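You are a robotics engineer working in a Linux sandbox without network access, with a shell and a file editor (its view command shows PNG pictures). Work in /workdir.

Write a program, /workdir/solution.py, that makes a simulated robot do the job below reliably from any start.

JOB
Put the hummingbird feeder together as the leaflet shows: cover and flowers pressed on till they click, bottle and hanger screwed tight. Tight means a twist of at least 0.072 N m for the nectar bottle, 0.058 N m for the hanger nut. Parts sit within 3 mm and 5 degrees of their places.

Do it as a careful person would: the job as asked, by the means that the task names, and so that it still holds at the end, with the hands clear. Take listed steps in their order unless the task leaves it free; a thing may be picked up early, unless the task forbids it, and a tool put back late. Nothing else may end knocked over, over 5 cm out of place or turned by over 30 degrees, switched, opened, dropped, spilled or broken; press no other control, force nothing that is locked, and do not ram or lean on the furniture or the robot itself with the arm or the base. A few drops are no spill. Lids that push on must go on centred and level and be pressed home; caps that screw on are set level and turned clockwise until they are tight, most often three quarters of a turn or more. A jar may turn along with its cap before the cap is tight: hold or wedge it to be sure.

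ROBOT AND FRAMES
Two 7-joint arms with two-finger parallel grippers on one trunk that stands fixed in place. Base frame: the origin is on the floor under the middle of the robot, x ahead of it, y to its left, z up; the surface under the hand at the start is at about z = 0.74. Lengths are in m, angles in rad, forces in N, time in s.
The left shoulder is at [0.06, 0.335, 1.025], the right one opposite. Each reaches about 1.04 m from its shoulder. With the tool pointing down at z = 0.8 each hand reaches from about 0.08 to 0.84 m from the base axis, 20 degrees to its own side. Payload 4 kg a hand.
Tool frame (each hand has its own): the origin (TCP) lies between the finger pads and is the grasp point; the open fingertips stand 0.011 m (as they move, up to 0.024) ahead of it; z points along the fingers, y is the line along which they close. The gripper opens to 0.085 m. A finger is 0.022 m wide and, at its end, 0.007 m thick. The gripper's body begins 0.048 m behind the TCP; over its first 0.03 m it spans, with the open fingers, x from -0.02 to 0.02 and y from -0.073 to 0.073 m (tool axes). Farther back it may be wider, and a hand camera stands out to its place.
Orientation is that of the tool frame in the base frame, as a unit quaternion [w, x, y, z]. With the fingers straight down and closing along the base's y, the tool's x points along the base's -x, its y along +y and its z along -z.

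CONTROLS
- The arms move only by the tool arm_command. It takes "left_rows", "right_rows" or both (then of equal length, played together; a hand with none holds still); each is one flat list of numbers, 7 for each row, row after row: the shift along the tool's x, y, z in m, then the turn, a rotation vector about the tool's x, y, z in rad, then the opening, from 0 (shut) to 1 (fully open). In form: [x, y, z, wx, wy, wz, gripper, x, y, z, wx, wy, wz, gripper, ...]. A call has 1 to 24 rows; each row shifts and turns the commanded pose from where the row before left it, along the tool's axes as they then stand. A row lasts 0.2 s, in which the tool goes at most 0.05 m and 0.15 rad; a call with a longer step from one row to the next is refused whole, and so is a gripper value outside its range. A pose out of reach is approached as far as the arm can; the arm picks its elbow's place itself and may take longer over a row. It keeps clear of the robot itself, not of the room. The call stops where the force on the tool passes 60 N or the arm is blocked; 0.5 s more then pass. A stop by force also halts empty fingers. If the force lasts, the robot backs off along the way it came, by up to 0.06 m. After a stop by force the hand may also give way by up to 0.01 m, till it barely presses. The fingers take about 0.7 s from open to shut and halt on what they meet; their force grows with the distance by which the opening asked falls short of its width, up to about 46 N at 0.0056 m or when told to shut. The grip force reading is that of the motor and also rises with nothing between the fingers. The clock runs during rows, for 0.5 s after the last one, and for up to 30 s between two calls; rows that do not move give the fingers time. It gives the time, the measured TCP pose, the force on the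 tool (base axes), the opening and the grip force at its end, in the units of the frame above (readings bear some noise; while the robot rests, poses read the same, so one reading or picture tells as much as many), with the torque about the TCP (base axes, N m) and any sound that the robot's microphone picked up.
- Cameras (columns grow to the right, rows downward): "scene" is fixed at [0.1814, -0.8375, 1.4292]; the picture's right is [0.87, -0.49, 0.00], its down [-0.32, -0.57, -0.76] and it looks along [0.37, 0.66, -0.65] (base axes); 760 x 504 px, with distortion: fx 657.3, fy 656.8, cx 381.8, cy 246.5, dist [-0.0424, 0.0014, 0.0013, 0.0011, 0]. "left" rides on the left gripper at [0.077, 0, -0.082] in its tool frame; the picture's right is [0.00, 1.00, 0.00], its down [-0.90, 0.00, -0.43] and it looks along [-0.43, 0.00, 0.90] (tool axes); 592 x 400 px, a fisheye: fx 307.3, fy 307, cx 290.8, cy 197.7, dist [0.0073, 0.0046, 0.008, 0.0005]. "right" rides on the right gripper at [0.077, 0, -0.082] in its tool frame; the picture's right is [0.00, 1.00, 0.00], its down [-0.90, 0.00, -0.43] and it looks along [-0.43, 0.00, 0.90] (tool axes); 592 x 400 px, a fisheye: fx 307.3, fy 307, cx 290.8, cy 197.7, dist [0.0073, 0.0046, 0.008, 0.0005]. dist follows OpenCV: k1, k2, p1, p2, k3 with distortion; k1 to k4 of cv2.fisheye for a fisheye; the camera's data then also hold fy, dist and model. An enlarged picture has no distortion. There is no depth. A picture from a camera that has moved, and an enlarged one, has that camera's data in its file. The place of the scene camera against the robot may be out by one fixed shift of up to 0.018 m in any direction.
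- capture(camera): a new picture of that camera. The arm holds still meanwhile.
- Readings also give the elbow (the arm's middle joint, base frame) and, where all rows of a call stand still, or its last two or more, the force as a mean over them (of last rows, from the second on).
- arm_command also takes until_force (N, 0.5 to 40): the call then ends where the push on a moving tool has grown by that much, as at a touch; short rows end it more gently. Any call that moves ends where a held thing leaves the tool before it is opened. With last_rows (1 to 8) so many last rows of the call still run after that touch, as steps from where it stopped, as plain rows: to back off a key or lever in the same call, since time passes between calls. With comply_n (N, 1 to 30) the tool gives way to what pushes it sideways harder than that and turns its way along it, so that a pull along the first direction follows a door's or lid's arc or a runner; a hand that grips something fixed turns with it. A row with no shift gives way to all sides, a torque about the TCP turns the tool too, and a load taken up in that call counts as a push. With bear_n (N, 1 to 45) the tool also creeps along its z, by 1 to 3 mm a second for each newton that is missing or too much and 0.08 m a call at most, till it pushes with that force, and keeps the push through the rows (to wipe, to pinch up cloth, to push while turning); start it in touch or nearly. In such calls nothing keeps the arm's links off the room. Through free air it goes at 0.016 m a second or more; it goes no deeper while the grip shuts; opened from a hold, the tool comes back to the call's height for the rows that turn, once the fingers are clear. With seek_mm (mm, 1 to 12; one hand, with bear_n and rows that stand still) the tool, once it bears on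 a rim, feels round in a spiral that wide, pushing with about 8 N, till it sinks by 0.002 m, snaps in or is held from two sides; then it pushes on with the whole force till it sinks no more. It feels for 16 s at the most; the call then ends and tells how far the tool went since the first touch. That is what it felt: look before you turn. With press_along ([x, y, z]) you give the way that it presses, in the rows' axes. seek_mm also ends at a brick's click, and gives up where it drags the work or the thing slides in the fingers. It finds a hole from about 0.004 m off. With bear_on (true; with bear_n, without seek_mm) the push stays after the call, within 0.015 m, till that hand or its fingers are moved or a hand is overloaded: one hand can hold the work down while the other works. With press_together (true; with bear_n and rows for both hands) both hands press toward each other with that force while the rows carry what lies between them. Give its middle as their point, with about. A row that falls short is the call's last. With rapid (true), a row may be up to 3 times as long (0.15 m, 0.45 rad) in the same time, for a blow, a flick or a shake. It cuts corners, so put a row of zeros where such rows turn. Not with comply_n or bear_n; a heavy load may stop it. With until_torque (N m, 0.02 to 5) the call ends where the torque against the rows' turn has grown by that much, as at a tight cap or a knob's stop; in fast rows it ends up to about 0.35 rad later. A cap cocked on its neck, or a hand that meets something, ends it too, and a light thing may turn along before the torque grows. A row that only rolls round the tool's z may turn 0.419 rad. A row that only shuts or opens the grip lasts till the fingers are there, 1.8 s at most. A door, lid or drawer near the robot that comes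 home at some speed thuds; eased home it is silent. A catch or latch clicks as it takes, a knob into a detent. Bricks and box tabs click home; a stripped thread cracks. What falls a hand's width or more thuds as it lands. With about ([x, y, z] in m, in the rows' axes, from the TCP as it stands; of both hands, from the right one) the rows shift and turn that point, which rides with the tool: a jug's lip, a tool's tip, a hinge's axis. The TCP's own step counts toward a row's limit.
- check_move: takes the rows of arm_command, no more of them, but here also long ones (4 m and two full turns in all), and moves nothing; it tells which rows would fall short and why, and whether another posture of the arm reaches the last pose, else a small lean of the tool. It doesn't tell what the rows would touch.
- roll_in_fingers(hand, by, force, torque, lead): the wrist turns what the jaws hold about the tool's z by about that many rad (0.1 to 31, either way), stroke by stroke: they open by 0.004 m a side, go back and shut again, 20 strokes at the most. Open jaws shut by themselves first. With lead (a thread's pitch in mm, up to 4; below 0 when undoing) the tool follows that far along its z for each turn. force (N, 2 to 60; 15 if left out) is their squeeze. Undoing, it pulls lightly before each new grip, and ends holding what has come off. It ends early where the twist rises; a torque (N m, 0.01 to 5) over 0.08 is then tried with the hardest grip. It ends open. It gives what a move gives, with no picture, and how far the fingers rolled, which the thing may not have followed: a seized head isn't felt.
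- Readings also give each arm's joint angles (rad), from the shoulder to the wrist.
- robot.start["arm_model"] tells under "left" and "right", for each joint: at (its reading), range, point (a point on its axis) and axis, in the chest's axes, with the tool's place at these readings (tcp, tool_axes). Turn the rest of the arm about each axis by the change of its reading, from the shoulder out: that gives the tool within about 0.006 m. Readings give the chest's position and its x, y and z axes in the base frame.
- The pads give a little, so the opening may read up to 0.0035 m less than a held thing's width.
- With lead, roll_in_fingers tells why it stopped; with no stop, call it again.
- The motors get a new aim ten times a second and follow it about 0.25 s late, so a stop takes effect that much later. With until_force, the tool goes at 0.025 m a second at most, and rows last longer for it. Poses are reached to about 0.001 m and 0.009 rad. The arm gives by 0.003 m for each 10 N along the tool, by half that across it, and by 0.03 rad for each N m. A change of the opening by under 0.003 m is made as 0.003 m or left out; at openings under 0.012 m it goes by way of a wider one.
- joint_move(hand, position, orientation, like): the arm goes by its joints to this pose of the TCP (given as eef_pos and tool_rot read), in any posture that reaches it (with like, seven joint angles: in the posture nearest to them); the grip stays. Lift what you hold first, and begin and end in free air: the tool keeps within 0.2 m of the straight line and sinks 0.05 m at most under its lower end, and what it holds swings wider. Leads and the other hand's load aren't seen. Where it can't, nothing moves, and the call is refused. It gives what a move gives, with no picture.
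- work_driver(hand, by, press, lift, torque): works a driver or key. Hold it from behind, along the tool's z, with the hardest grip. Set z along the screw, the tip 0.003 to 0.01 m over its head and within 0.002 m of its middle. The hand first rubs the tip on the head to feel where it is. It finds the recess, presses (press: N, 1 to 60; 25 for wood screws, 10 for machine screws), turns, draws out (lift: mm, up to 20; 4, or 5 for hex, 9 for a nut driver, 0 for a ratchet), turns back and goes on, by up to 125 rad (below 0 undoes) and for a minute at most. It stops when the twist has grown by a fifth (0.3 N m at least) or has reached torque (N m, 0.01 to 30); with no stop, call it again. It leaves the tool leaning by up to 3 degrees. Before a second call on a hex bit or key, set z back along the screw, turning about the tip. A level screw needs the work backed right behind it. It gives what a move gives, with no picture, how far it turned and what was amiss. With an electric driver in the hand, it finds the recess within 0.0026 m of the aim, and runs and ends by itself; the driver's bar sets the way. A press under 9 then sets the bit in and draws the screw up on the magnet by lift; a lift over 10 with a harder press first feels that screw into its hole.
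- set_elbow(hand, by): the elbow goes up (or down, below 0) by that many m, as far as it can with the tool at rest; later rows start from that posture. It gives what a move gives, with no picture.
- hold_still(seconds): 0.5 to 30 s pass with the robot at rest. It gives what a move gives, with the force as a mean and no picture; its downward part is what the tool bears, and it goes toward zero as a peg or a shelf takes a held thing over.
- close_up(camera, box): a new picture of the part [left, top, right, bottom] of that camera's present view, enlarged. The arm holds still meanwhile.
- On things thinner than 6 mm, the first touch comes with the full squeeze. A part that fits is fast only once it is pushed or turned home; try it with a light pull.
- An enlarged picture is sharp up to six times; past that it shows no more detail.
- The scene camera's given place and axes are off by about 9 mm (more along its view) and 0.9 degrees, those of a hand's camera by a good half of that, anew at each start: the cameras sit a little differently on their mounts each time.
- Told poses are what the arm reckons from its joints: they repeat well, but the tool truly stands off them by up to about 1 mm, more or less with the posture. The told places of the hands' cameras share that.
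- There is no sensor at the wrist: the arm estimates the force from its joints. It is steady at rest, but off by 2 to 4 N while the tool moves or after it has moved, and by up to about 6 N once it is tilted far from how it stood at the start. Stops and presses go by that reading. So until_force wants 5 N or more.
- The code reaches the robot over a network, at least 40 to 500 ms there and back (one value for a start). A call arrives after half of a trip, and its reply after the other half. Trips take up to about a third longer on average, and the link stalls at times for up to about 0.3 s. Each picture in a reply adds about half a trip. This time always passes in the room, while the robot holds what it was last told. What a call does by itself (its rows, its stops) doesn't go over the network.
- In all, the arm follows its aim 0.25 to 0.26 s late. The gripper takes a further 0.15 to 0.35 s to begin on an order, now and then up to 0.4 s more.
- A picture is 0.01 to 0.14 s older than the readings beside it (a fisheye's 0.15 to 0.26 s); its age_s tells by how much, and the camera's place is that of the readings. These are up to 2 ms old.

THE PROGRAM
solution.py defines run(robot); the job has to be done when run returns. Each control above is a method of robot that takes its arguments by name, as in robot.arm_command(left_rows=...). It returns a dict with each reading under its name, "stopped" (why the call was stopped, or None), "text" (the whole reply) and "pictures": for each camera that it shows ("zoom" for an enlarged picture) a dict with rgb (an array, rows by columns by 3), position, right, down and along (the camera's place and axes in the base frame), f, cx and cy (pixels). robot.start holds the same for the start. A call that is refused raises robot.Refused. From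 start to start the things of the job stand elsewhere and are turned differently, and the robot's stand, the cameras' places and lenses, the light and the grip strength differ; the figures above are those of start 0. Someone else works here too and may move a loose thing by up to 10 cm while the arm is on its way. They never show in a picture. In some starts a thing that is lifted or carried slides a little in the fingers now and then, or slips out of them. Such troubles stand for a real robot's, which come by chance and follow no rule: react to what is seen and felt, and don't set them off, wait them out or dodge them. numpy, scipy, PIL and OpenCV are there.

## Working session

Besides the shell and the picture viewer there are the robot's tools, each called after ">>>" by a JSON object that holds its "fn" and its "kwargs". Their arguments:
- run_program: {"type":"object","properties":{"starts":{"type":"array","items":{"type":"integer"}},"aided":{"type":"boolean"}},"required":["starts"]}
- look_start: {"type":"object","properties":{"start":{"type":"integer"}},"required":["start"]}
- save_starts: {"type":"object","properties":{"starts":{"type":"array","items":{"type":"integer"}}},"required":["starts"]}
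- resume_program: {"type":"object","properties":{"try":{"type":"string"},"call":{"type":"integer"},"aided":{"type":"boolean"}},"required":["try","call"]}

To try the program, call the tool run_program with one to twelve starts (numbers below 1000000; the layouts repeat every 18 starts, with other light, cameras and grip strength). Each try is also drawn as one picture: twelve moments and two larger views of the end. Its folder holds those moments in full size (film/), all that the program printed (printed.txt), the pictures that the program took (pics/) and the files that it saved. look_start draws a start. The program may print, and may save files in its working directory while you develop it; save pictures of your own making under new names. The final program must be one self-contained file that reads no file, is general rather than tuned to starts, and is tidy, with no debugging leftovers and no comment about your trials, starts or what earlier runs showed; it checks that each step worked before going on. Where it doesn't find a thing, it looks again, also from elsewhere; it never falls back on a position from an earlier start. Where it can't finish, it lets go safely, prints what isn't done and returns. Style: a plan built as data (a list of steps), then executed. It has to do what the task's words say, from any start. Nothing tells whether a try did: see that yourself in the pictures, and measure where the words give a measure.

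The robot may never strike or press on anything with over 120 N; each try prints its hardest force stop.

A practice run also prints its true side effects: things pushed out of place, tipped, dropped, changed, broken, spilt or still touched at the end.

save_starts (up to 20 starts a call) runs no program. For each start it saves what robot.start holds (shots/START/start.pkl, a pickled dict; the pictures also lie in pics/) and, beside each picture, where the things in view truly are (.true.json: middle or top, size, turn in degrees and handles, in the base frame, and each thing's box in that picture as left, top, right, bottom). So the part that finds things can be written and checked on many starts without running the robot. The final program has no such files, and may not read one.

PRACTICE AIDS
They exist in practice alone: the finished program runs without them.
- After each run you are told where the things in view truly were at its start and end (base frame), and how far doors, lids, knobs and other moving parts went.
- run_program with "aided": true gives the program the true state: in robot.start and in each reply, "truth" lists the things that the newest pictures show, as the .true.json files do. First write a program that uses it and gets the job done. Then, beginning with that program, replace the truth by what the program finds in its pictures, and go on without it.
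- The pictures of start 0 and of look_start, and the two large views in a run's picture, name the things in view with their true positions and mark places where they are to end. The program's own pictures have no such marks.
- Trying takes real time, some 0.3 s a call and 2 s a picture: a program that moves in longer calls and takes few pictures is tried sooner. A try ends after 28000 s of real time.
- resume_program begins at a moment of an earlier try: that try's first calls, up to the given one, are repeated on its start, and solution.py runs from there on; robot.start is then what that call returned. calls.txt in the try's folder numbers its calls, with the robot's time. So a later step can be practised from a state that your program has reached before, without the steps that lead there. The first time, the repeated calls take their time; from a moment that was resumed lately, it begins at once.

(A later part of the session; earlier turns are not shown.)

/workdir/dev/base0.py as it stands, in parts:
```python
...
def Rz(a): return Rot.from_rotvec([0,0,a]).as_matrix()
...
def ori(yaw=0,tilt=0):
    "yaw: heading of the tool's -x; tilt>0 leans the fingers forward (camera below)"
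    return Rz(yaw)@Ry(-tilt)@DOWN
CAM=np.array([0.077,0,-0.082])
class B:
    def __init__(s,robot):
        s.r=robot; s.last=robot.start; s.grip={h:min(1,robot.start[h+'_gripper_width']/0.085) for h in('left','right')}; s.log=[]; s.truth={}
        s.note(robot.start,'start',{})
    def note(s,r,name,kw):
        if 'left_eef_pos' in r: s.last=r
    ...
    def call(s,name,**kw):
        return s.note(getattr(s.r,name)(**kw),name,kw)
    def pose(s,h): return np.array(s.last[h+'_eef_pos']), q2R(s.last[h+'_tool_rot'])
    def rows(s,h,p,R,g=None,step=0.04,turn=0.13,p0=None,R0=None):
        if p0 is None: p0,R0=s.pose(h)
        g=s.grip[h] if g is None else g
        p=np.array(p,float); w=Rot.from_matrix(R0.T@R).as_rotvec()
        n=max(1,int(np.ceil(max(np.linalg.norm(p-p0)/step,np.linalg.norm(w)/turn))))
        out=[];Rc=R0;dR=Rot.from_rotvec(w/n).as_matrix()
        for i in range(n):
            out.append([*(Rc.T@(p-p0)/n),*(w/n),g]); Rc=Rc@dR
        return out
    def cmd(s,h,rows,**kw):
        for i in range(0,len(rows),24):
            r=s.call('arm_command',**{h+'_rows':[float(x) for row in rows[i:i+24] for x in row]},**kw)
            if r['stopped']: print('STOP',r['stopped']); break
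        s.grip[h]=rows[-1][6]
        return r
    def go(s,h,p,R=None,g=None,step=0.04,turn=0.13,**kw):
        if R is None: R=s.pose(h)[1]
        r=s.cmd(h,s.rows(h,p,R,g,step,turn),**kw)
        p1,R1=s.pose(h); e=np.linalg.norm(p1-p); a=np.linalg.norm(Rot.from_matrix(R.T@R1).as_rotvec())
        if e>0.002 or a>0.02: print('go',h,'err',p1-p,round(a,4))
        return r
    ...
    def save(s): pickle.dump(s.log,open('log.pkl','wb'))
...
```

```bash
cd /workdir; cut -c1-700 runs/003_start0/printed.txt | head -42; ls runs/003_start0 runs/003_start0/pics; cat runs/003_start0/calls.txt | cut -c1-200 | head -8
```

```text
[{'name': 'nectar bottle', 'centre': [0.389, 0.348, 0.769], 'size': [0.058, 0.058, 0.164], 'yaw': 166.0, 'tilt': 89, 'foot_top_z': [0.739, 0.798]}]
time_s: 1.2
left_eef_pos: [0.4497, 0.14, 0.9504]
left_tool_rot: [0.0, 0.001, 1.0, -0.001]
left_contact_force: [0.2, -0.7, 0.5]
left_wrist_torque: [-0.06, 0.07, 0.11]
left_gripper_width: 0.0852
left_finger_force: 0.0
left_joint angles: [-0.028, 0.487, -0.703, 1.677, 0.344, 1.107, 2.368]
left_elbow: [0.2531, 0.342, 1.3989]
right_eef_pos: [0.475, -0.266, 1.0467]
right_tool_rot: [0.002, 0.002, 1.0, 0.001]
right_contact_force: [-0.1, 0.1, 0.6]
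right_wrist_torque: [-0.01, -0.03, 0.0]
right_gripper_width: 0.0852
right_finger_force: 0.1
right_joint angles: [-0.642, 0.618, -1.379, 1.508, 0.607, 1.508, 2.403]
right_elbow: [0.245, -0.4809, 1.3709]
left joints allow a turn about the tool's z of: [1.396, -6.283]
chest position: [-0.0002, -0.0, 1.0246]
chest axes: [[1.0, 0.0, 0.0001], [0.0, 1.0, 0.0], [-0.0001, 0.0, 1.0]] dict_keys(['stopped', 'text', 'time_s', 'left_eef_pos', 'left_tool_rot', 'left_contact_force', 'left_wrist_torque', 'left_gripper_width', 'left_finger_force', 'left_joint angles', 'left_elbow', 'right_eef_pos', 'right_tool_rot', 'right_contact_force', 'right_wrist_torque', 'right_gripper_width', 'right_finger_force', 'right_joint angles', 'right_elbow', "left joints allow a turn about the tool's z of", 'chest position', 'chest axes', 'truth', 'pictures']) dict_keys([]) 0.8868906497955322
 t 2.0 [0.4497 0.1402 0.9502] F [0.2, -0.1, 0.8] T [-0.1, 0.06, 0.09] w 0.0852 0.1 stop None ["left joints allow a turn about the tool's z of: [1.396, -6.283]"]
[0.001, 0.001, 1.0, -0.001] 1.4428949356079102
 t 2.9 [0.4506 0.1395 0.9493] F [0.7, -0.6, 1.3] T [0.0, 0.13, 0.09] w 0.0852 0.0 stop None ["left joints allow a turn about the tool's z of: [1.396, -6.283]"]
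[-0.003, -0.003, 1.0, 0.002] 2.033930778503418
 t 3.7 [0.4498 0.1403 0.9504] F [-0.2, -1.2, -1.2] T [0.16, 0.06, 0.02] w 0.0852 0.0 stop None ["left joints allow a turn about the tool's z of: [1.396, -6.283]"]
[0.001, 0.001, 1.0, -0.001] 2.6693115234375
taken dict_keys(['stopped', 'text', 'taken', 'truth', 'pictures']) 3.872981548309326
{'position': array([0.3725, 0.1406, 1.0312]), 'right': array([ 0.0017,  1.    , -0.0011]), 'down': array([ 0.9026, -0.001 ,  0.4306]), 'along': array([ 0.4306, -0.0017, -0.9026]), 'f': 307.3, 'cx': 290.8, 'cy': 197.7, 'fy': 307.0, 'dist': array([0.0073, 0.0046, 0.008 , 0.0005]), 'model': 'fisheye', 'age_s': 0.229, 'rgb': (400, 592, 3)}
2.73 times; it has an f, cx and cy of its own dict_keys(['stopped', 'text', '2.73 times; it has an f, cx and cy of its own', 'truth', 'pictures']) 4.966236114501953
{'position': array([0.3725, 0.1406, 1.0312]), 'right': array([ 0.0016,  1.    , -0.001 ]), 'down': array([ 0.9027, -0.001 ,  0.4304]), 'along': array([ 0.4304, -0.0016, -0.9027]), 'f': 839.2, 'cx': 266.6, 'cy': 288.5, 'age_s': 0.24, 'rgb': (592, 592, 3)}
0.45 times; it has an f, cx and cy of its own dict_keys(['stopped', 'text', '0.45 times; it has an f, cx and cy of its own', 'truth', 'pictures']) 6.124637842178345
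{'position': array([0.3725, 0.1406, 1.0312]), 'right': array([ 0.0016,  1.    , -0.0009]), 'down': array([ 0.9028, -0.0009,  0.4303]), 'along': array([ 0.4303, -0.0015, -0.9028]), 'f': 138.0, 'cx': 295.8, 'cy': 295.8, 'age_s': 0.224, 'rgb': (592, 592, 3)}
1.01 times; it has an f, cx and cy of its own dict_keys(['stopped', 'text', '1.01 times; it has an f, cx and cy of its own', 'truth', 'pictures']) 7.2147417068481445
{'position': array([0.3725, 0.1406, 1.0311]), 'right': array([ 0.0016,  1.    , -0.0009]), 'down': array([ 0.9028, -0.0009,  0.4302]), 'along': array([ 0.4302, -0.0016, -0.9028]), 'f': 309.9, 'cx': -72.7, 'cy': 664.3, 'age_s': 0.218, 'rgb': (592, 592, 3)}
1.53 times; it has an f, cx and cy of its own dict_keys(['stopped', 'text', '1.53 times; it has an f, cx and cy of its own', 'truth', 'pictures']) 8.34816312789917
{'position': array([0.3725, 0.1406, 1.0311]), 'right': array([ 0.0016,  1.    , -0.0009]), 'down': array([ 0.9028, -0.0009,  0.4301]), 'along': array([ 0.4301, -0.0015, -0.9028]), 'f': 470.5, 'cx': 273.9, 'cy': 91.8, 'age_s': 0.219, 'rgb': (592, 592, 3)}
left hand would fall short: row 1 (row 1: joint 4 at its end (1 is at the shoulder); short by 0.318 m and 0.0 rad; no clear posture reaches the last pose from here) dict_keys(['stopped', 'text', 'left hand would fall short', 'truth', 'pictures'])
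left hand would fall short: row 2 (row 2: joint 6, 7 at its end (1 is at the shoulder); short by 0.001 m and 1.466 rad; another posture of the arm reaches the last pose) dict_keys(['stopped', 'text', 'left hand would fall short', 'truth', 'pictures'])
every row is in reach dict_keys(['stopped', 'text', 'every row is in reach', 'truth', 'pictures'])
0.75 t 6.7 [0.4498 0.1402 0.9502] F [0.0, -1.1, -1.3] T [0.15, 0.09, 0.01] w 0.0644 0.1 stop None ["left joints allow a turn about the tool's z of: [1.396, -6.283]"]
0.5 t 8.2 [0.4497 0.1403 0.9502] F [0.1, -1.1, -1.3] T [0.15, 0.11, 0.01] w 0.0424 0.0 stop None ["left joints allow a turn about the tool's z of: [1.396, -6.283]"]
runs/003_start0:
calls.txt
film
film.png
log.pkl
pics
printed.txt
solution.py

runs/003_start0/pics:
000_left.json
000_left.png
000_right.json
000_right.png
000_scene.json
000_scene.png
005_left.json
005_left.png
006_zoom.json
006_zoom.png
007_zoom.json
007_zoom.png
008_zoom.json
008_zoom.png
009_zoom.json
009_zoom.png
015_zoom.json
015_zoom.png
017_zoom.json
017_zoom.png
019_zoom.json
019_zoom.png
022_zoom.json
022_zoom.png
024_zoom.json
024_zoom.png
1 1.2 s arm_command
2 2.0 s arm_command
3 2.9 s arm_command
4 3.7 s arm_command
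5 3.9 s capture
6 4.1 s close_up
7 4.3 s close_up
8 4.6 s close_up
```

```bash
cd /workdir; cat > dev/mont.py <<'EOF'
import sys
from PIL import Image, ImageDraw
def mont(files,out,cols=3,size=400):
    rows=(len(files)+cols-1)//cols
    im=Image.new('RGB',(cols*size,rows*size))
    for i,f in enumerate(files):
        a=Image.open(f).convert('RGB'); s=size/max(a.size); a=a.resize((int(a.size[0]*s),int(a.size[1]*s)),Image.LANCZOS)
        ImageDraw.Draw(a).text((3,3),f.split('/')[-1][:-4],fill=(0,255,255))
        im.paste(a,((i%cols)*size,(i//cols)*size))
    im.save(out)
if __name__=='__main__':
    mont(sys.argv[4:],sys.argv[1],int(sys.argv[2]),int(sys.argv[3]))
EOF
cd runs/003_start0/pics; python3 ../../../dev/mont.py /tmp/m.png 3 400 005_left.png 006_zoom.png 009_zoom.png 017_zoom.png 019_zoom.png 024_zoom.png
```

```text
(no output)
```

View /tmp/m.png

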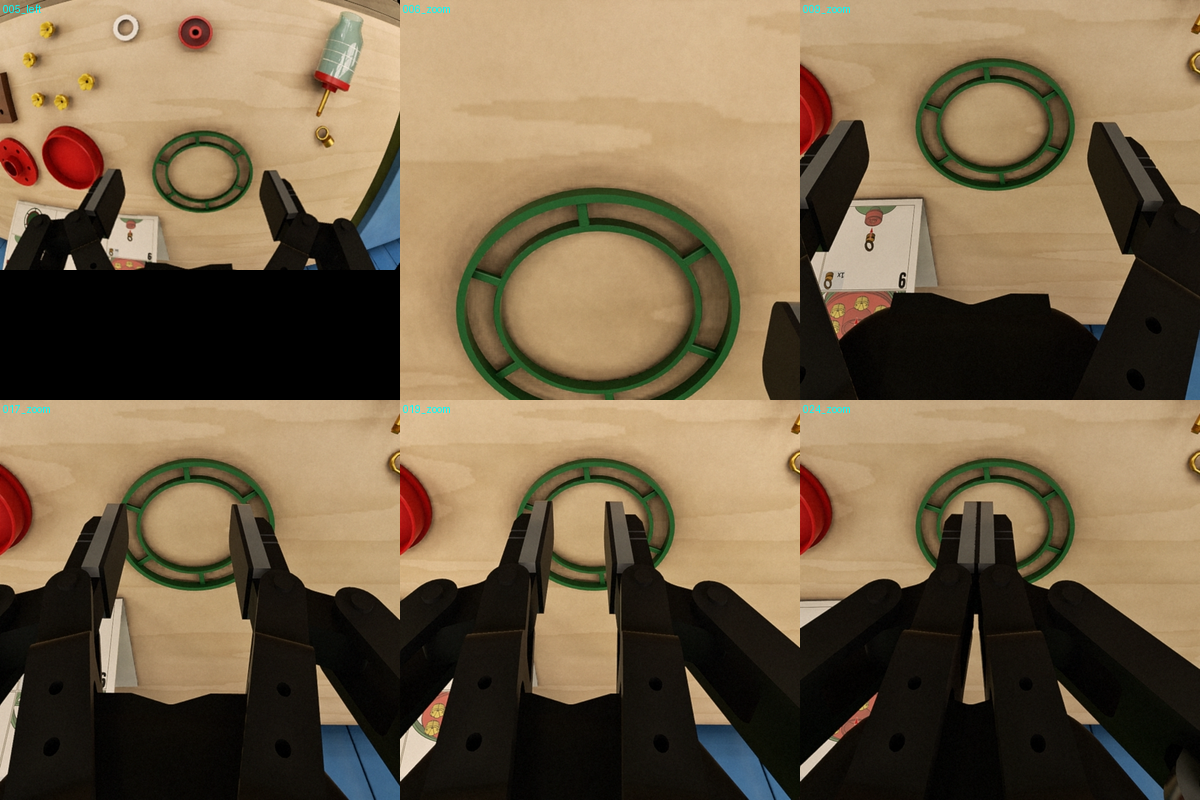

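```bash
cd /workdir && python3 - <<'EOF'
s=open('dev/base0.py').read()
s=s.replace("s.truth={}\n","s.truth={}\n        s.aim={h:s.pose(h) for h in('left','right')}\n")
s=s.replace("if p0 is None: p0,R0=s.pose(h)","if p0 is None: p0,R0=s.aim[h]")
s=s.replace("""            if r['stopped']: print('STOP',r['stopped']); break
""","""            p,R=s.aim[h]
            ab=np.array(kw.get('about',[0,0,0.]))
            for row in rows[i:i+24]:
                c=p+R@(ab+row[:3]); R=R@Rot.from_rotvec(row[3:6]).as_matrix(); p=c-R@ab
            s.aim[h]=(p,R)
            if r['stopped'] or 'bear_n' in kw or 'comply_n' in kw or np.linalg.norm(p-s.pose(h)[0])>0.01: s.aim[h]=s.pose(h)
            if r['stopped']: print('STOP',r['stopped']); break
""")
s=s.replace("if R is None: R=s.pose(h)[1]","if R is None: R=s.aim[h][1]")
s+='''
    def ok(s,h,poses):
        p0,R0=s.aim[h]; rows=[]
        for p,R in poses:
            rows+=[*(R0.T@(np.array(p)-p0)),*Rot.from_matrix(R0.T@R).as_rotvec(),s.grip[h]]; p0,R0=np.array(p),R
        t=s.call('check_move',**{h+'_rows':[float(x) for x in rows]})['text']
        if 'every row' not in t: print('   ',t)
        return 'every row' in t
    def zoom(s,h,X,rad,tag=''):
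        p,R=s.pose(h); c=p+R@CAM
        A=R@np.array([[0,-0.9026,-0.4305],[1,0,0],[0,-0.4305,0.9026]])
        v=A.T@(np.array(X)-c); d=np.linalg.norm(v); th=np.arccos(v[2]/d); u=v[:2]/max(1e-9,np.linalg.norm(v[:2]))*th*307+[291,198]
        k=max(rad/d*307,45)
        box=[max(0,u[0]-k),max(0,u[1]-k),min(592,u[0]+k),min(400,u[1]+k)]
        r=s.call('close_up',camera=h,box=[int(x) for x in box])
        s.pics=getattr(s,'pics',[]); s.pics.append((tag,h,r['pictures']['zoom'],s.last)); return r
    def savepics(s): pickle.dump(s.pics,open('pics.pkl','wb'))
def lookpose(X,d,yaw,elev,off=0.0):
    "camera at distance d, seeing X at angle elev from the vertical, off = angle above the optical axis"
    R=ori(yaw,elev+off-np.radians(25.5))
    c=np.array(X)+Rz(yaw)@np.array([-np.sin(elev),0,np.cos(elev)])*d
    return c-R@CAM,R
'''
open('dev/base0.py','w').write(s)
EOF
cat dev/base0.py > solution.py; cat >> solution.py <<'EOF'
def run(robot):
    b=B(robot); D=np.radians
    T={}
    for t in robot.start['truth']: T.setdefault(t['name'],t)
    def views(h,name,rad,vs,X=None):
        X=np.array(T[name]['centre']) if X is None else np.array(X)
        for d,yaw,elev,off in vs:
            p,R=lookpose(X,d,D(yaw),D(elev),D(off))
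            p0,R0=b.aim[h]
            path=[([p0[0],p0[1],max(p0[2],0.9)],R0),([p[0],p[1],max(p[2],0.9)],R),(p,R)]
            if not b.ok(h,path): print('skip',name,d,yaw,elev); continue
            rows=[];q=(p0,R0)
            for w in path:
                rows+=b.rows(h,w[0],w[1],p0=np.array(q[0]),R0=q[1]); q=w
            b.cmd(h,rows+[[0,0,0,0,0,0,1]]*2)
            print(name,d,yaw,elev,b.pose(h)[0]-p,Rot.from_matrix(R.T@b.pose(h)[1]).as_rotvec())
            b.zoom(h,X,rad,f'{name} {d} {yaw} {elev}')
    b.go('right',[0.4,-0.5,1.05])
    views('left','feeder basin',0.08,[(0.27,0,0,22),(0.27,90,0,22),(0.27,-60,0,22),(0.27,-60,25,0),(0.27,0,25,0),(0.36,0,25,0),(0.27,0,45,0),(0.27,-45,75,0)])
    views('left','perch ring',0.1,[(0.27,0,0,22),(0.27,0,45,0),(0.27,0,75,0)])
    views('left','bottle seal',0.028,[(0.18,0,0,22),(0.18,-70,50,0),(0.19,-70,72,0)])
    views('left','ant moat',0.032,[(0.18,0,0,22),(0.18,-70,35,0),(0.19,-60,72,0)])
    views('left','feeder flower',0.02,[(0.18,0,0,22),(0.18,-60,45,0),(0.19,-60,75,0)],[0.421,-0.021,0.751])
    views('left','hanger nut',0.028,[(0.19,0,0,22),(0.19,-44,60,0),(0.2,-80,60,0),(0.2,46,60,0),(0.2,135,50,0)])
    views('left','nectar bottle',0.095,[(0.22,0,0,22),(0.22,76,0,22),(0.25,-14,60,0),(0.25,76,70,0),(0.25,166,60,0)])
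    b.go('left',[0.4,0.4,1.05],ori(D(80)))
    views('right','basin cover',0.075,[(0.22,0,0,22),(0.22,90,0,22),(0.22,-60,0,22),(0.22,0,25,0),(0.3,0,25,0),(0.22,0,45,0),(0.25,30,75,0)])
    views('right','rain guard',0.068,[(0.2,0,0,22),(0.22,0,45,0),(0.25,0,77,0)])
    views('right','flower holder',0.095,[(0.25,0,0,22)])
    b.save(); b.savepics()
EOF
```

```text
(no output)
```

>>> {"fn": "run_program", "kwargs": {"starts": [0], "aided": true}}

```text
start 0: the program ran to its end; ended at 131 s after 106 calls; force stops 0; side effects: none; picture: runs/004_start0/film.png
truly, at the start (base frame, m): feeder basin middle [0.565, -0.093, 0.754], turned 106.0 degrees; perch ring middle [0.592, 0.154, 0.747], turned -82.0 degrees; bottle seal middle [0.348, 0.043, 0.744], turned 19.0 degrees; rain guard middle [0.555, -0.487, 0.757], turned 106.0 degrees; ant moat middle [0.36, 0.14, 0.75], turned -116.0 degrees; basin cover middle [0.59, -0.272, 0.756], turned -98.0 degrees; feeder flower middle [0.421, -0.021, 0.751], turned -92.0 degrees; feeder flower middle [0.332, -0.085, 0.751], turned -121.0 degrees; feeder flower middle [0.335, -0.404, 0.751], turned -162.0 degrees; feeder flower middle [0.443, -0.129, 0.751], turned 30.0 degrees; feeder flower middle [0.373, -0.132, 0.751], turned 9.0 degrees; feeder flower middle [0.45, -0.075, 0.751], turned -143.0 degrees; nectar bottle middle [0.389, 0.348, 0.769], turned 166.0 degrees; hanger nut middle [0.513, 0.368, 0.748], turned -44.0 degrees; flower holder middle [0.435, -0.295, 0.749], turned -90.0 degrees; leaflet middle [0.81, -0.142, 0.873], turned -88.0 degrees
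truly, at the end (base frame, m): feeder basin middle [0.565, -0.093, 0.754], turned 106.0 degrees; perch ring middle [0.592, 0.154, 0.747], turned -82.0 degrees; bottle seal middle [0.348, 0.043, 0.744], turned 19.0 degrees; rain guard middle [0.555, -0.487, 0.757], turned 106.0 degrees; ant moat middle [0.36, 0.14, 0.75], turned -116.0 degrees; basin cover middle [0.59, -0.272, 0.756], turned -98.0 degrees; feeder flower middle [0.421, -0.021, 0.751], turned -92.0 degrees; feeder flower middle [0.332, -0.085, 0.751], turned -121.0 degrees; feeder flower middle [0.335, -0.404, 0.751], turned -162.0 degrees; feeder flower middle [0.443, -0.129, 0.751], turned 30.0 degrees; feeder flower middle [0.373, -0.132, 0.751], turned 9.0 degrees; feeder flower middle [0.45, -0.075, 0.751], turned -143.0 degrees; nectar bottle middle [0.389, 0.348, 0.769], turned 166.0 degrees; hanger nut middle [0.513, 0.368, 0.748], turned -44.0 degrees; flower holder middle [0.435, -0.295, 0.749], turned -90.0 degrees; leaflet middle [0.81, -0.142, 0.873], turned -88.0 degrees
0 rad; no clear posture reaches the last pose from here; it does with the tool turned by [-0.087, 0.14, -0.192] rad about the base axes)
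skip feeder flower 0.19 -60 75
hanger nut 0.19 0 0 [0.0002 0.     0.0008] [-0.0038 -0.0011 -0.0061]
    left hand would fall short: row 3 (row 3: joint 7 at its end (1 is at the shoulder); short by 0.023 m and 0.0 rad; another posture of the arm reaches the last pose)
skip hanger nut 0.19 -44 60
    left hand would fall short: row 2, 3 (row 2: joint 6, 7 at its end (1 is at the shoulder); short by 0.046 m and 0.681 rad; another posture of the arm reaches the last pose)
skip hanger nut 0.2 -80 60
hanger nut 0.2 46 60 [ 0.0002 -0.0002  0.001 ] [-0.0042 -0.0015 -0.0004]
hanger nut 0.2 135 50 [0.0004 0.0003 0.0009] [0.     0.0004 0.0018]
nectar bottle 0.22 0 0 [0.0004 0.0004 0.0011] [ 0.0021 -0.0031 -0.0019]
nectar bottle 0.22 76 0 [ 0.0004 -0.0002  0.0012] [-0.0027 -0.0023 -0.0019]
    left hand would fall short: row 2, 3 (row 2: joint 4 at its end (1 is at the shoulder); short by 0.049 m and 0.628 rad; no clear posture reaches the last pose from here; it does with the tool turned by [-0.419, 0.105, -0.297] rad about the base axes)
skip nectar bottle 0.25 -14 60
nectar bottle 0.25 76 70 [ 0.0007 -0.      0.0014] [-0.0045 -0.0018 -0.0019]
nectar bottle 0.25 166 60 [0.0002 0.0003 0.0007] [ 0.0012 -0.0014 -0.0012]
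basin cover 0.22 0 0 [-0.0003 -0.0007  0.0001] [-0.0041 -0.0011  0.0019]
    right hand would fall short: row 2, 3 (row 2: joint 6, 7 at its end (1 is at the shoulder); short by 0.044 m and 0.733 rad; another posture of the arm reaches the last pose)
skip basin cover 0.22 90 0
basin cover 0.22 -60 0 [-0.     -0.0007  0.0002] [ 0.0011  0.0007 -0.0017]
basin cover 0.22 0 25 [-0.0007 -0.0002  0.0001] [-0.002   0.0013 -0.    ]
basin cover 0.3 0 25 [-0.0002 -0.0009  0.0004] [0.     0.0013 0.    ]
basin cover 0.22 0 45 [-0.0005  0.      0.0003] [-0.0033  0.0048  0.0046]
basin cover 0.25 30 75 [-0.0002  0.0007 -0.0002] [-0.0013  0.0002  0.0006]
rain guard 0.2 0 0 [ 0.0002 -0.0009 -0.0003] [0.004  0.0009 0.0001]
rain guard 0.22 0 45 [-0.0004 -0.0008  0.0002] [0.001  0.0048 0.0059]
    right hand would fall short: row 2, 3 (row 2: joint 4 at its end (1 is at the shoulder); short by 0.014 m and 0.105 rad; no clear posture reaches the last pose from here; it does with the tool turned by [0.0, 0.262, 0.0] rad about the base axes)
skip rain guard 0.25 0 77
flower holder 0.25 0 0 [-0.0002  0.0001  0.0001] [-0.002   0.005  -0.0001]
```

```bash
cd /workdir; python3 - <<'EOF'
import pickle
P=pickle.load(open('runs/004_start0/pics.pkl','rb'))
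from PIL import Image, ImageDraw
print([(i,p[0]) for i,p in enumerate(P)])
import os; os.makedirs('/tmp/s4',exist_ok=True)
for i,p in enumerate(P): Image.fromarray(p[2]['rgb']).save(f'/tmp/s4/{i:02d}.png')
EOF
python3 dev/mont.py /tmp/m.png 6 250 /tmp/s4/*.png
```

```text
[(0, 'feeder basin 0.27 90 0'), (1, 'feeder basin 0.27 -60 25'), (2, 'feeder basin 0.27 0 25'), (3, 'feeder basin 0.36 0 25'), (4, 'feeder basin 0.27 0 45'), (5, 'feeder basin 0.27 -45 75'), (6, 'perch ring 0.27 0 0'), (7, 'perch ring 0.27 0 45'), (8, 'perch ring 0.27 0 75'), (9, 'bottle seal 0.18 0 0'), (10, 'bottle seal 0.18 -70 50'), (11, 'ant moat 0.18 0 0'), (12, 'ant moat 0.18 -70 35'), (13, 'feeder flower 0.18 0 0'), (14, 'feeder flower 0.18 -60 45'), (15, 'hanger nut 0.19 0 0'), (16, 'hanger nut 0.2 46 60'), (17, 'hanger nut 0.2 135 50'), (18, 'nectar bottle 0.22 0 0'), (19, 'nectar bottle 0.22 76 0'), (20, 'nectar bottle 0.25 76 70'), (21, 'nectar bottle 0.25 166 60'), (22, 'basin cover 0.22 0 0'), (23, 'basin cover 0.22 -60 0'), (24, 'basin cover 0.22 0 25'), (25, 'basin cover 0.3 0 25'), (26, 'basin cover 0.22 0 45'), (27, 'basin cover 0.25 30 75'), (28, 'rain guard 0.2 0 0'), (29, 'rain guard 0.22 0 45'), (30, 'flower holder 0.25 0 0')]
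```

View /tmp/m.png

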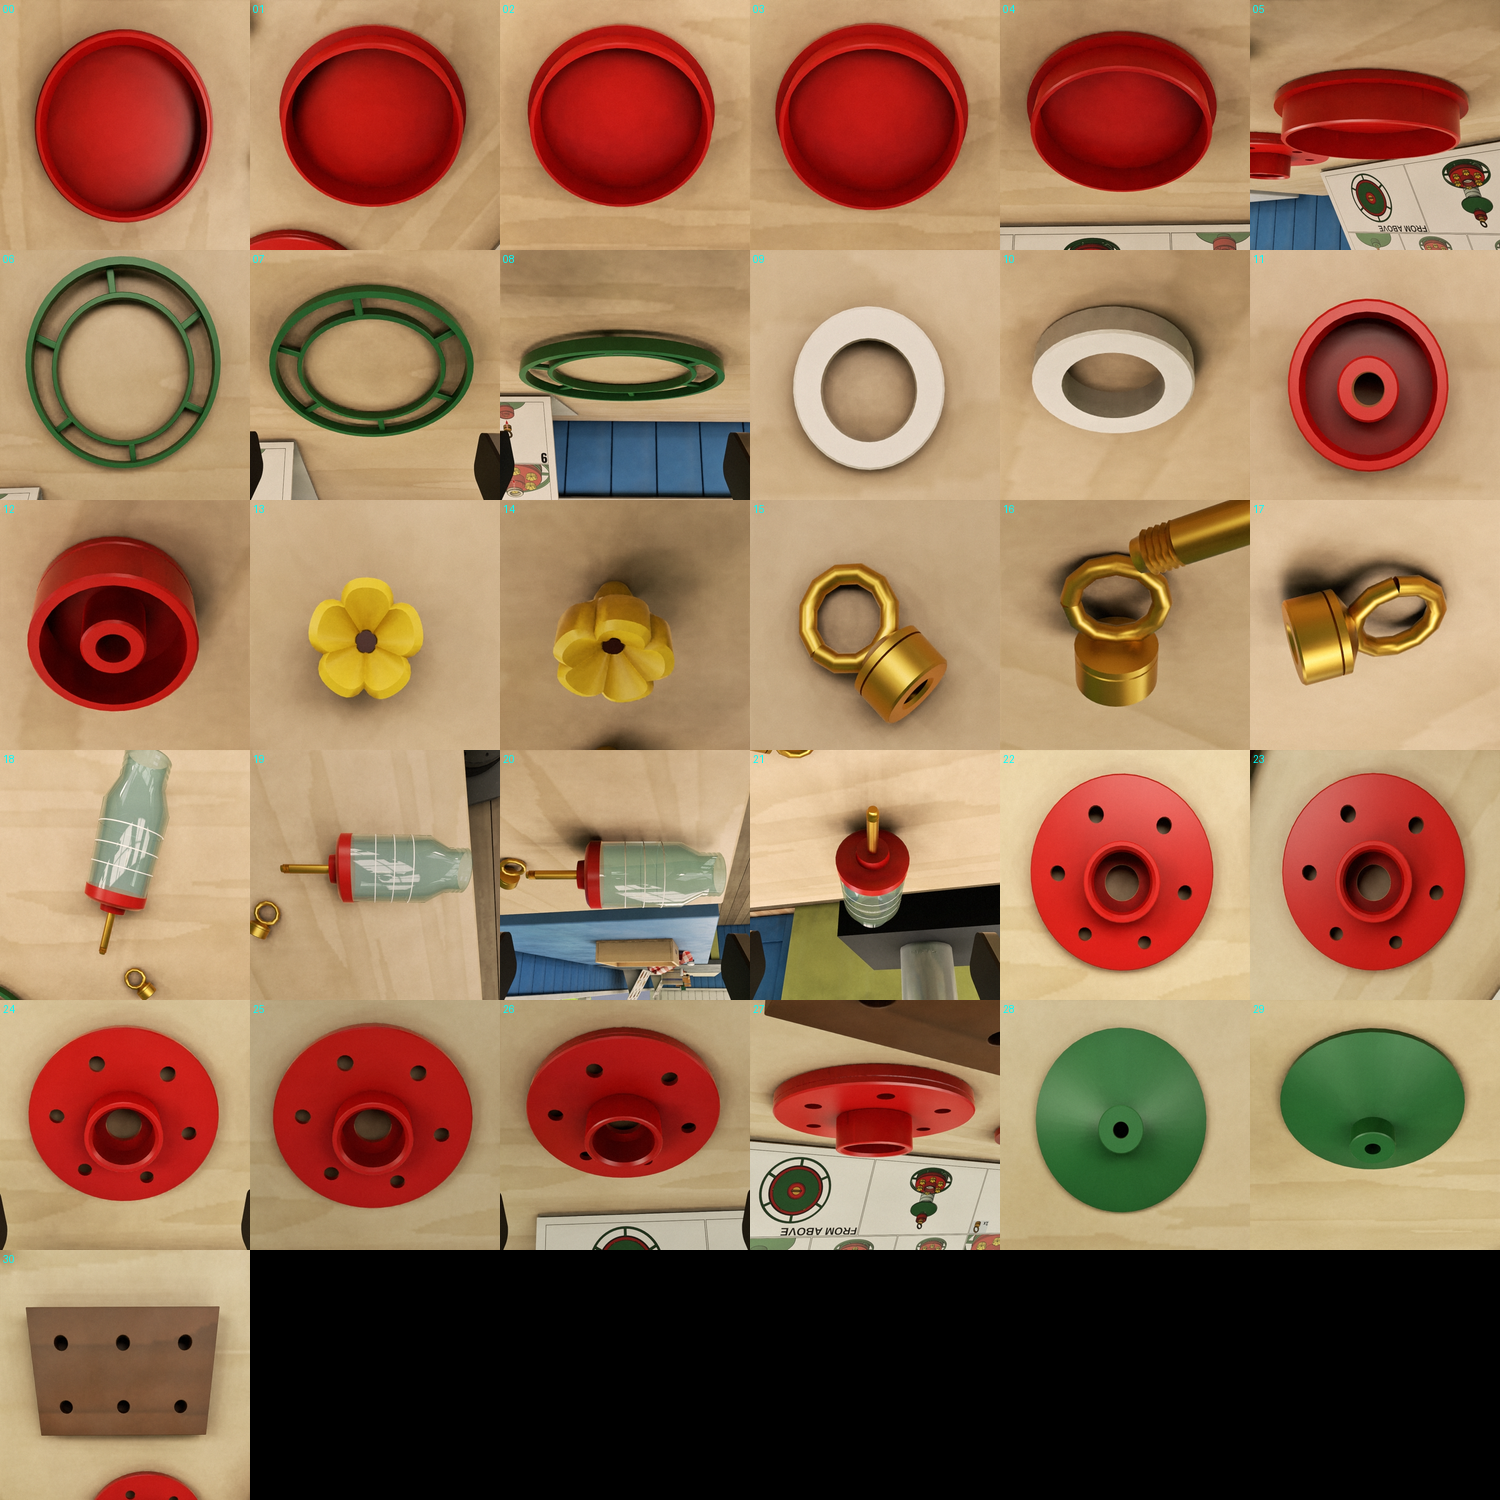

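```bash
cd /workdir; python3 -c "import matplotlib; print(matplotlib.__version__)"; cat > /tmp/col.py <<'EOF'
import json,numpy as np,cv2
from PIL import Image
names=['feeder basin','perch ring','bottle seal','feeder flower','hanger nut','nectar bottle','flower holder','rain guard']
H={n:np.zeros((300,300)) for n in names}
for s in range(18):
    out=[]
    for cam in ('left','right'):
        im=np.array(Image.open(f'shots/{s}/pics/000_{cam}.png').convert('RGB')).astype(np.float32)
        im=cv2.GaussianBlur(im,(0,0),0.7)
        L=np.log(im+8)
        u=L[...,0]-L[...,1]; v=L[...,2]-L[...,1]
        reg=(slice(60,230),slice(150,440))
        u0,v0=np.median(u[reg]),np.median(v[reg])
        out.append(f"{np.median(im[reg].reshape(-1,3),0).round()} {u0:.2f} {v0:.2f}")
        for t in json.load(open(f'shots/{s}/pics/000_{cam}.true.json'))['things']:
            if t['name'] in H:
                l,tp,r,b=t['box']
                if b>250 or l<0 or tp<0: continue
                uu=(u[tp:b,l:r]-u0).ravel(); vv=(v[tp:b,l:r]-v0).ravel()
                H[t['name']]+=np.histogram2d(vv,uu,300,[[-1.8,0.8],[-1.2,1.4] if t['name']!='feeder basin' else [-0.4,2.2]])[0]
    print(s,out)
ims=[]
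for n in names:
    a=np.log1p(H[n]); a=cv2.applyColorMap((a/a.max()*255).astype(np.uint8),cv2.COLORMAP_INFERNO)
    for k in np.arange(-2,2.5,0.5):
        x=int((k+(1.2 if n!='feeder basin' else 0.4))/2.6*300); y=int((k+1.8)/2.6*300)
        c=(200,200,200) if k==0 else (70,70,70)
        cv2.line(a,(x,0),(x,299),c); cv2.line(a,(0,y),(299,y),c)
    cv2.putText(a,n,(5,15),0,0.5,(255,255,0)); ims.append(a)
cv2.imwrite('/tmp/m.png',np.vstack([np.hstack(ims[:4]),np.hstack(ims[4:])]))
EOF
python3 /tmp/col.py
```

```text
0 ['[208. 177. 134.] 0.15 -0.25', '[173. 142. 102.] 0.15 -0.27']
1 ['[169. 147. 113.] 0.13 -0.24', '[173. 144. 106.] 0.17 -0.29']
2 ['[193. 159. 121.] 0.17 -0.25', '[167. 132.  97.] 0.19 -0.25']Traceback (most recent call last):
  File "<string>", line 1, in <module>
    import matplotlib; print(matplotlib.__version__)
    ^^^^^^^^^^^^^^^^^
ModuleNotFoundError: No module named 'matplotlib'
Traceback (most recent call last):
  File "/tmp/col.py", line 17, in <module>
    l,tp,r,b=t['box']
             ~^^^^^^^
KeyError: 'box'
```

View /tmp/m.png

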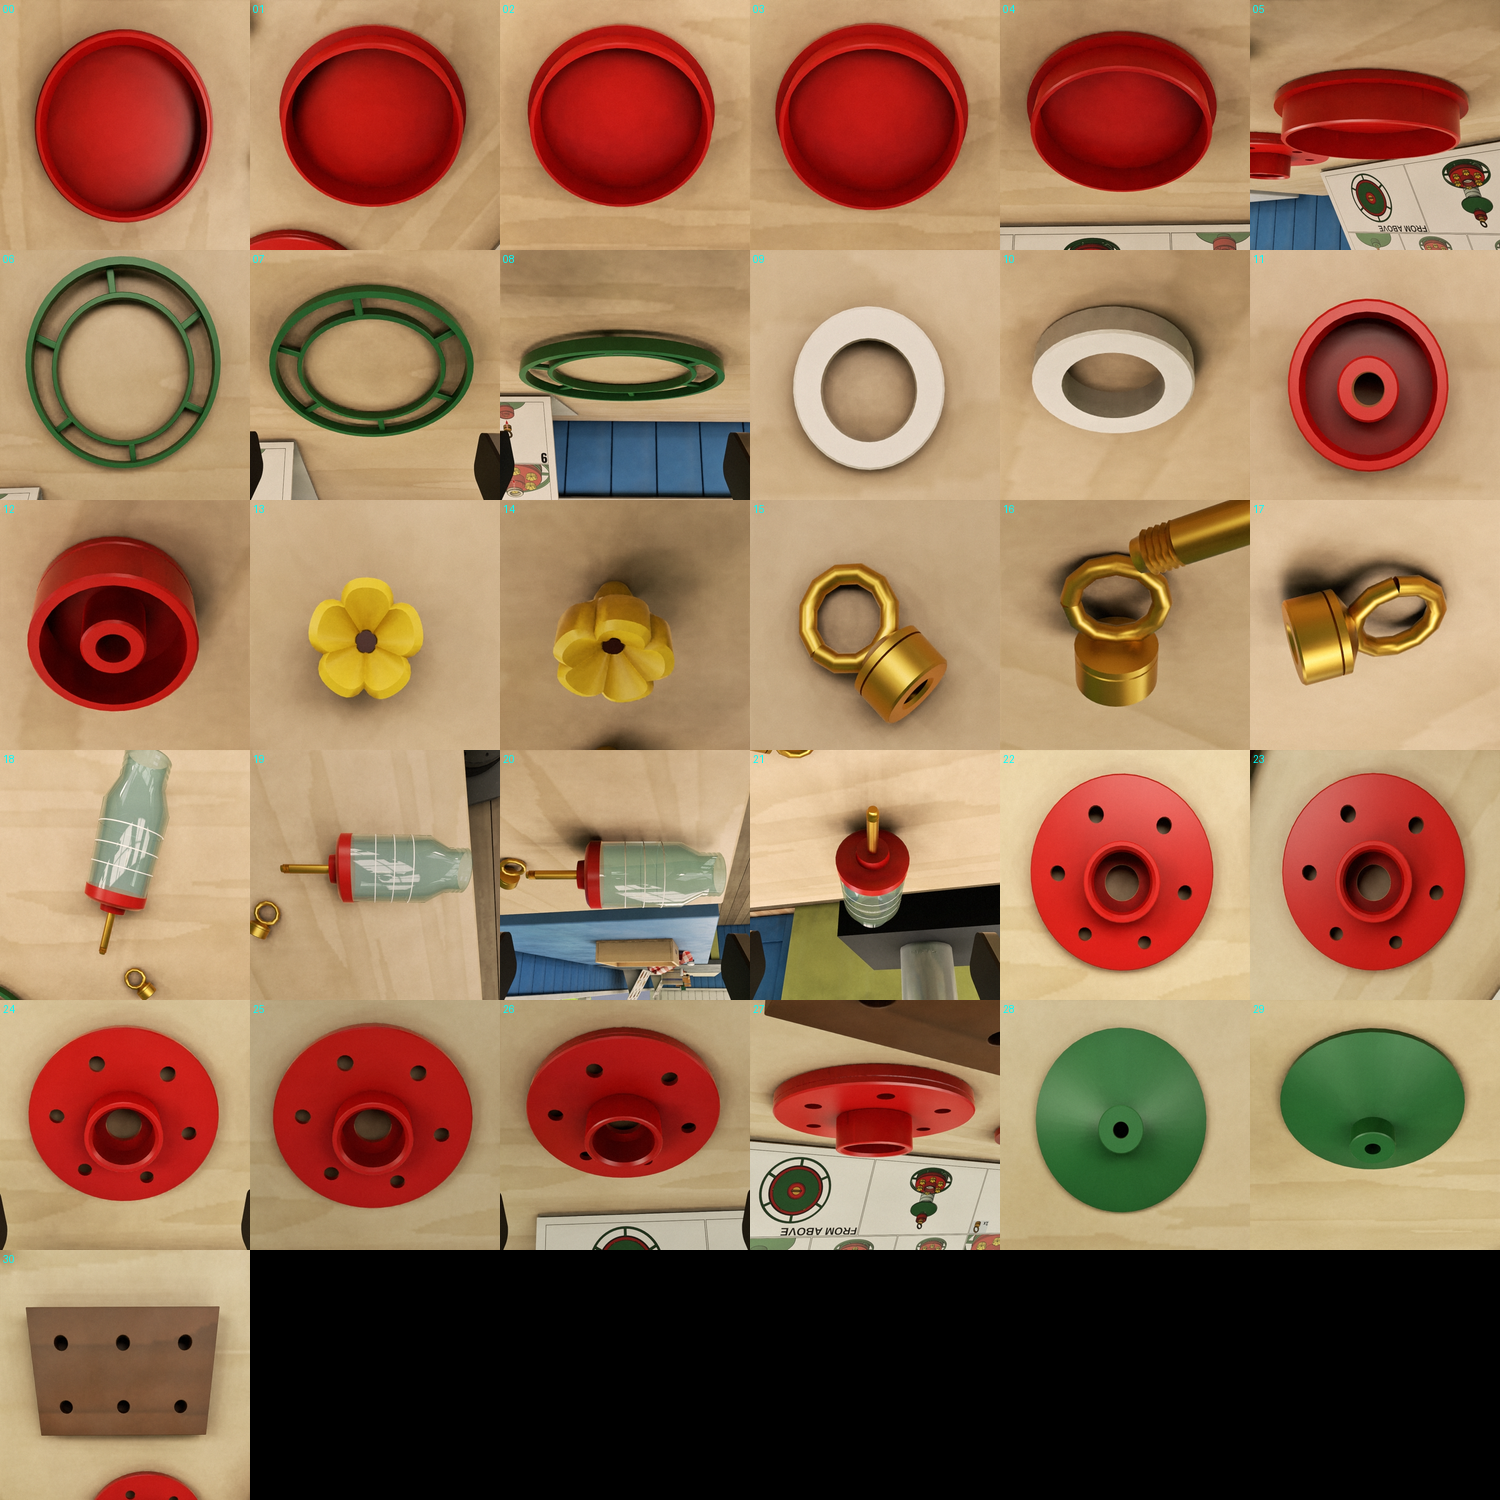

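```bash
cd /workdir; sed -i "s/if t\['name'\] in H:/if t['name'] in H and 'box' in t:/" /tmp/col.py; rm /tmp/m.png; python3 /tmp/col.py
```

```text
0 ['[208. 177. 134.] 0.15 -0.25', '[173. 142. 102.] 0.15 -0.27']
1 ['[169. 147. 113.] 0.13 -0.24', '[173. 144. 106.] 0.17 -0.29']
2 ['[193. 159. 121.] 0.17 -0.25', '[167. 132.  97.] 0.19 -0.25']
3 ['[207. 179. 133.] 0.14 -0.28', '[184. 154. 108.] 0.15 -0.32']
4 ['[181. 159. 123.] 0.12 -0.22', '[177. 152. 115.] 0.14 -0.27']
5 ['[183. 161. 126.] 0.11 -0.23', '[193. 156. 112.] 0.17 -0.27']
6 ['[186. 158. 119.] 0.16 -0.25', '[189. 164. 122.] 0.14 -0.27']
7 ['[191. 157. 109.] 0.18 -0.34', '[161. 115.  74.] 0.26 -0.37']
8 ['[191. 164. 116.] 0.15 -0.32', '[183. 149. 102.] 0.19 -0.36']
9 ['[220. 198. 153.] 0.09 -0.24', '[206. 178. 132.] 0.12 -0.27']
10 ['[199. 175. 137.] 0.12 -0.23', '[157. 134.  99.] 0.15 -0.27']
11 ['[225. 199. 148.] 0.12 -0.27', '[191. 173. 130.] 0.08 -0.26']
12 ['[149. 138. 109.] 0.06 -0.21', '[167. 146. 111.] 0.12 -0.26']
13 ['[197. 170. 138.] 0.14 -0.19', '[200. 183. 147.] 0.09 -0.21']
14 ['[206. 178. 133.] 0.14 -0.26', '[182. 165. 124.] 0.10 -0.25']
15 ['[227. 189. 143.] 0.17 -0.26', '[188. 156. 115.] 0.17 -0.27']
16 ['[207. 182. 142.] 0.11 -0.22', '[183. 156. 117.] 0.15 -0.25']
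17 ['[191. 168. 126.] 0.12 -0.26', '[218. 189. 144.] 0.13 -0.26']
```

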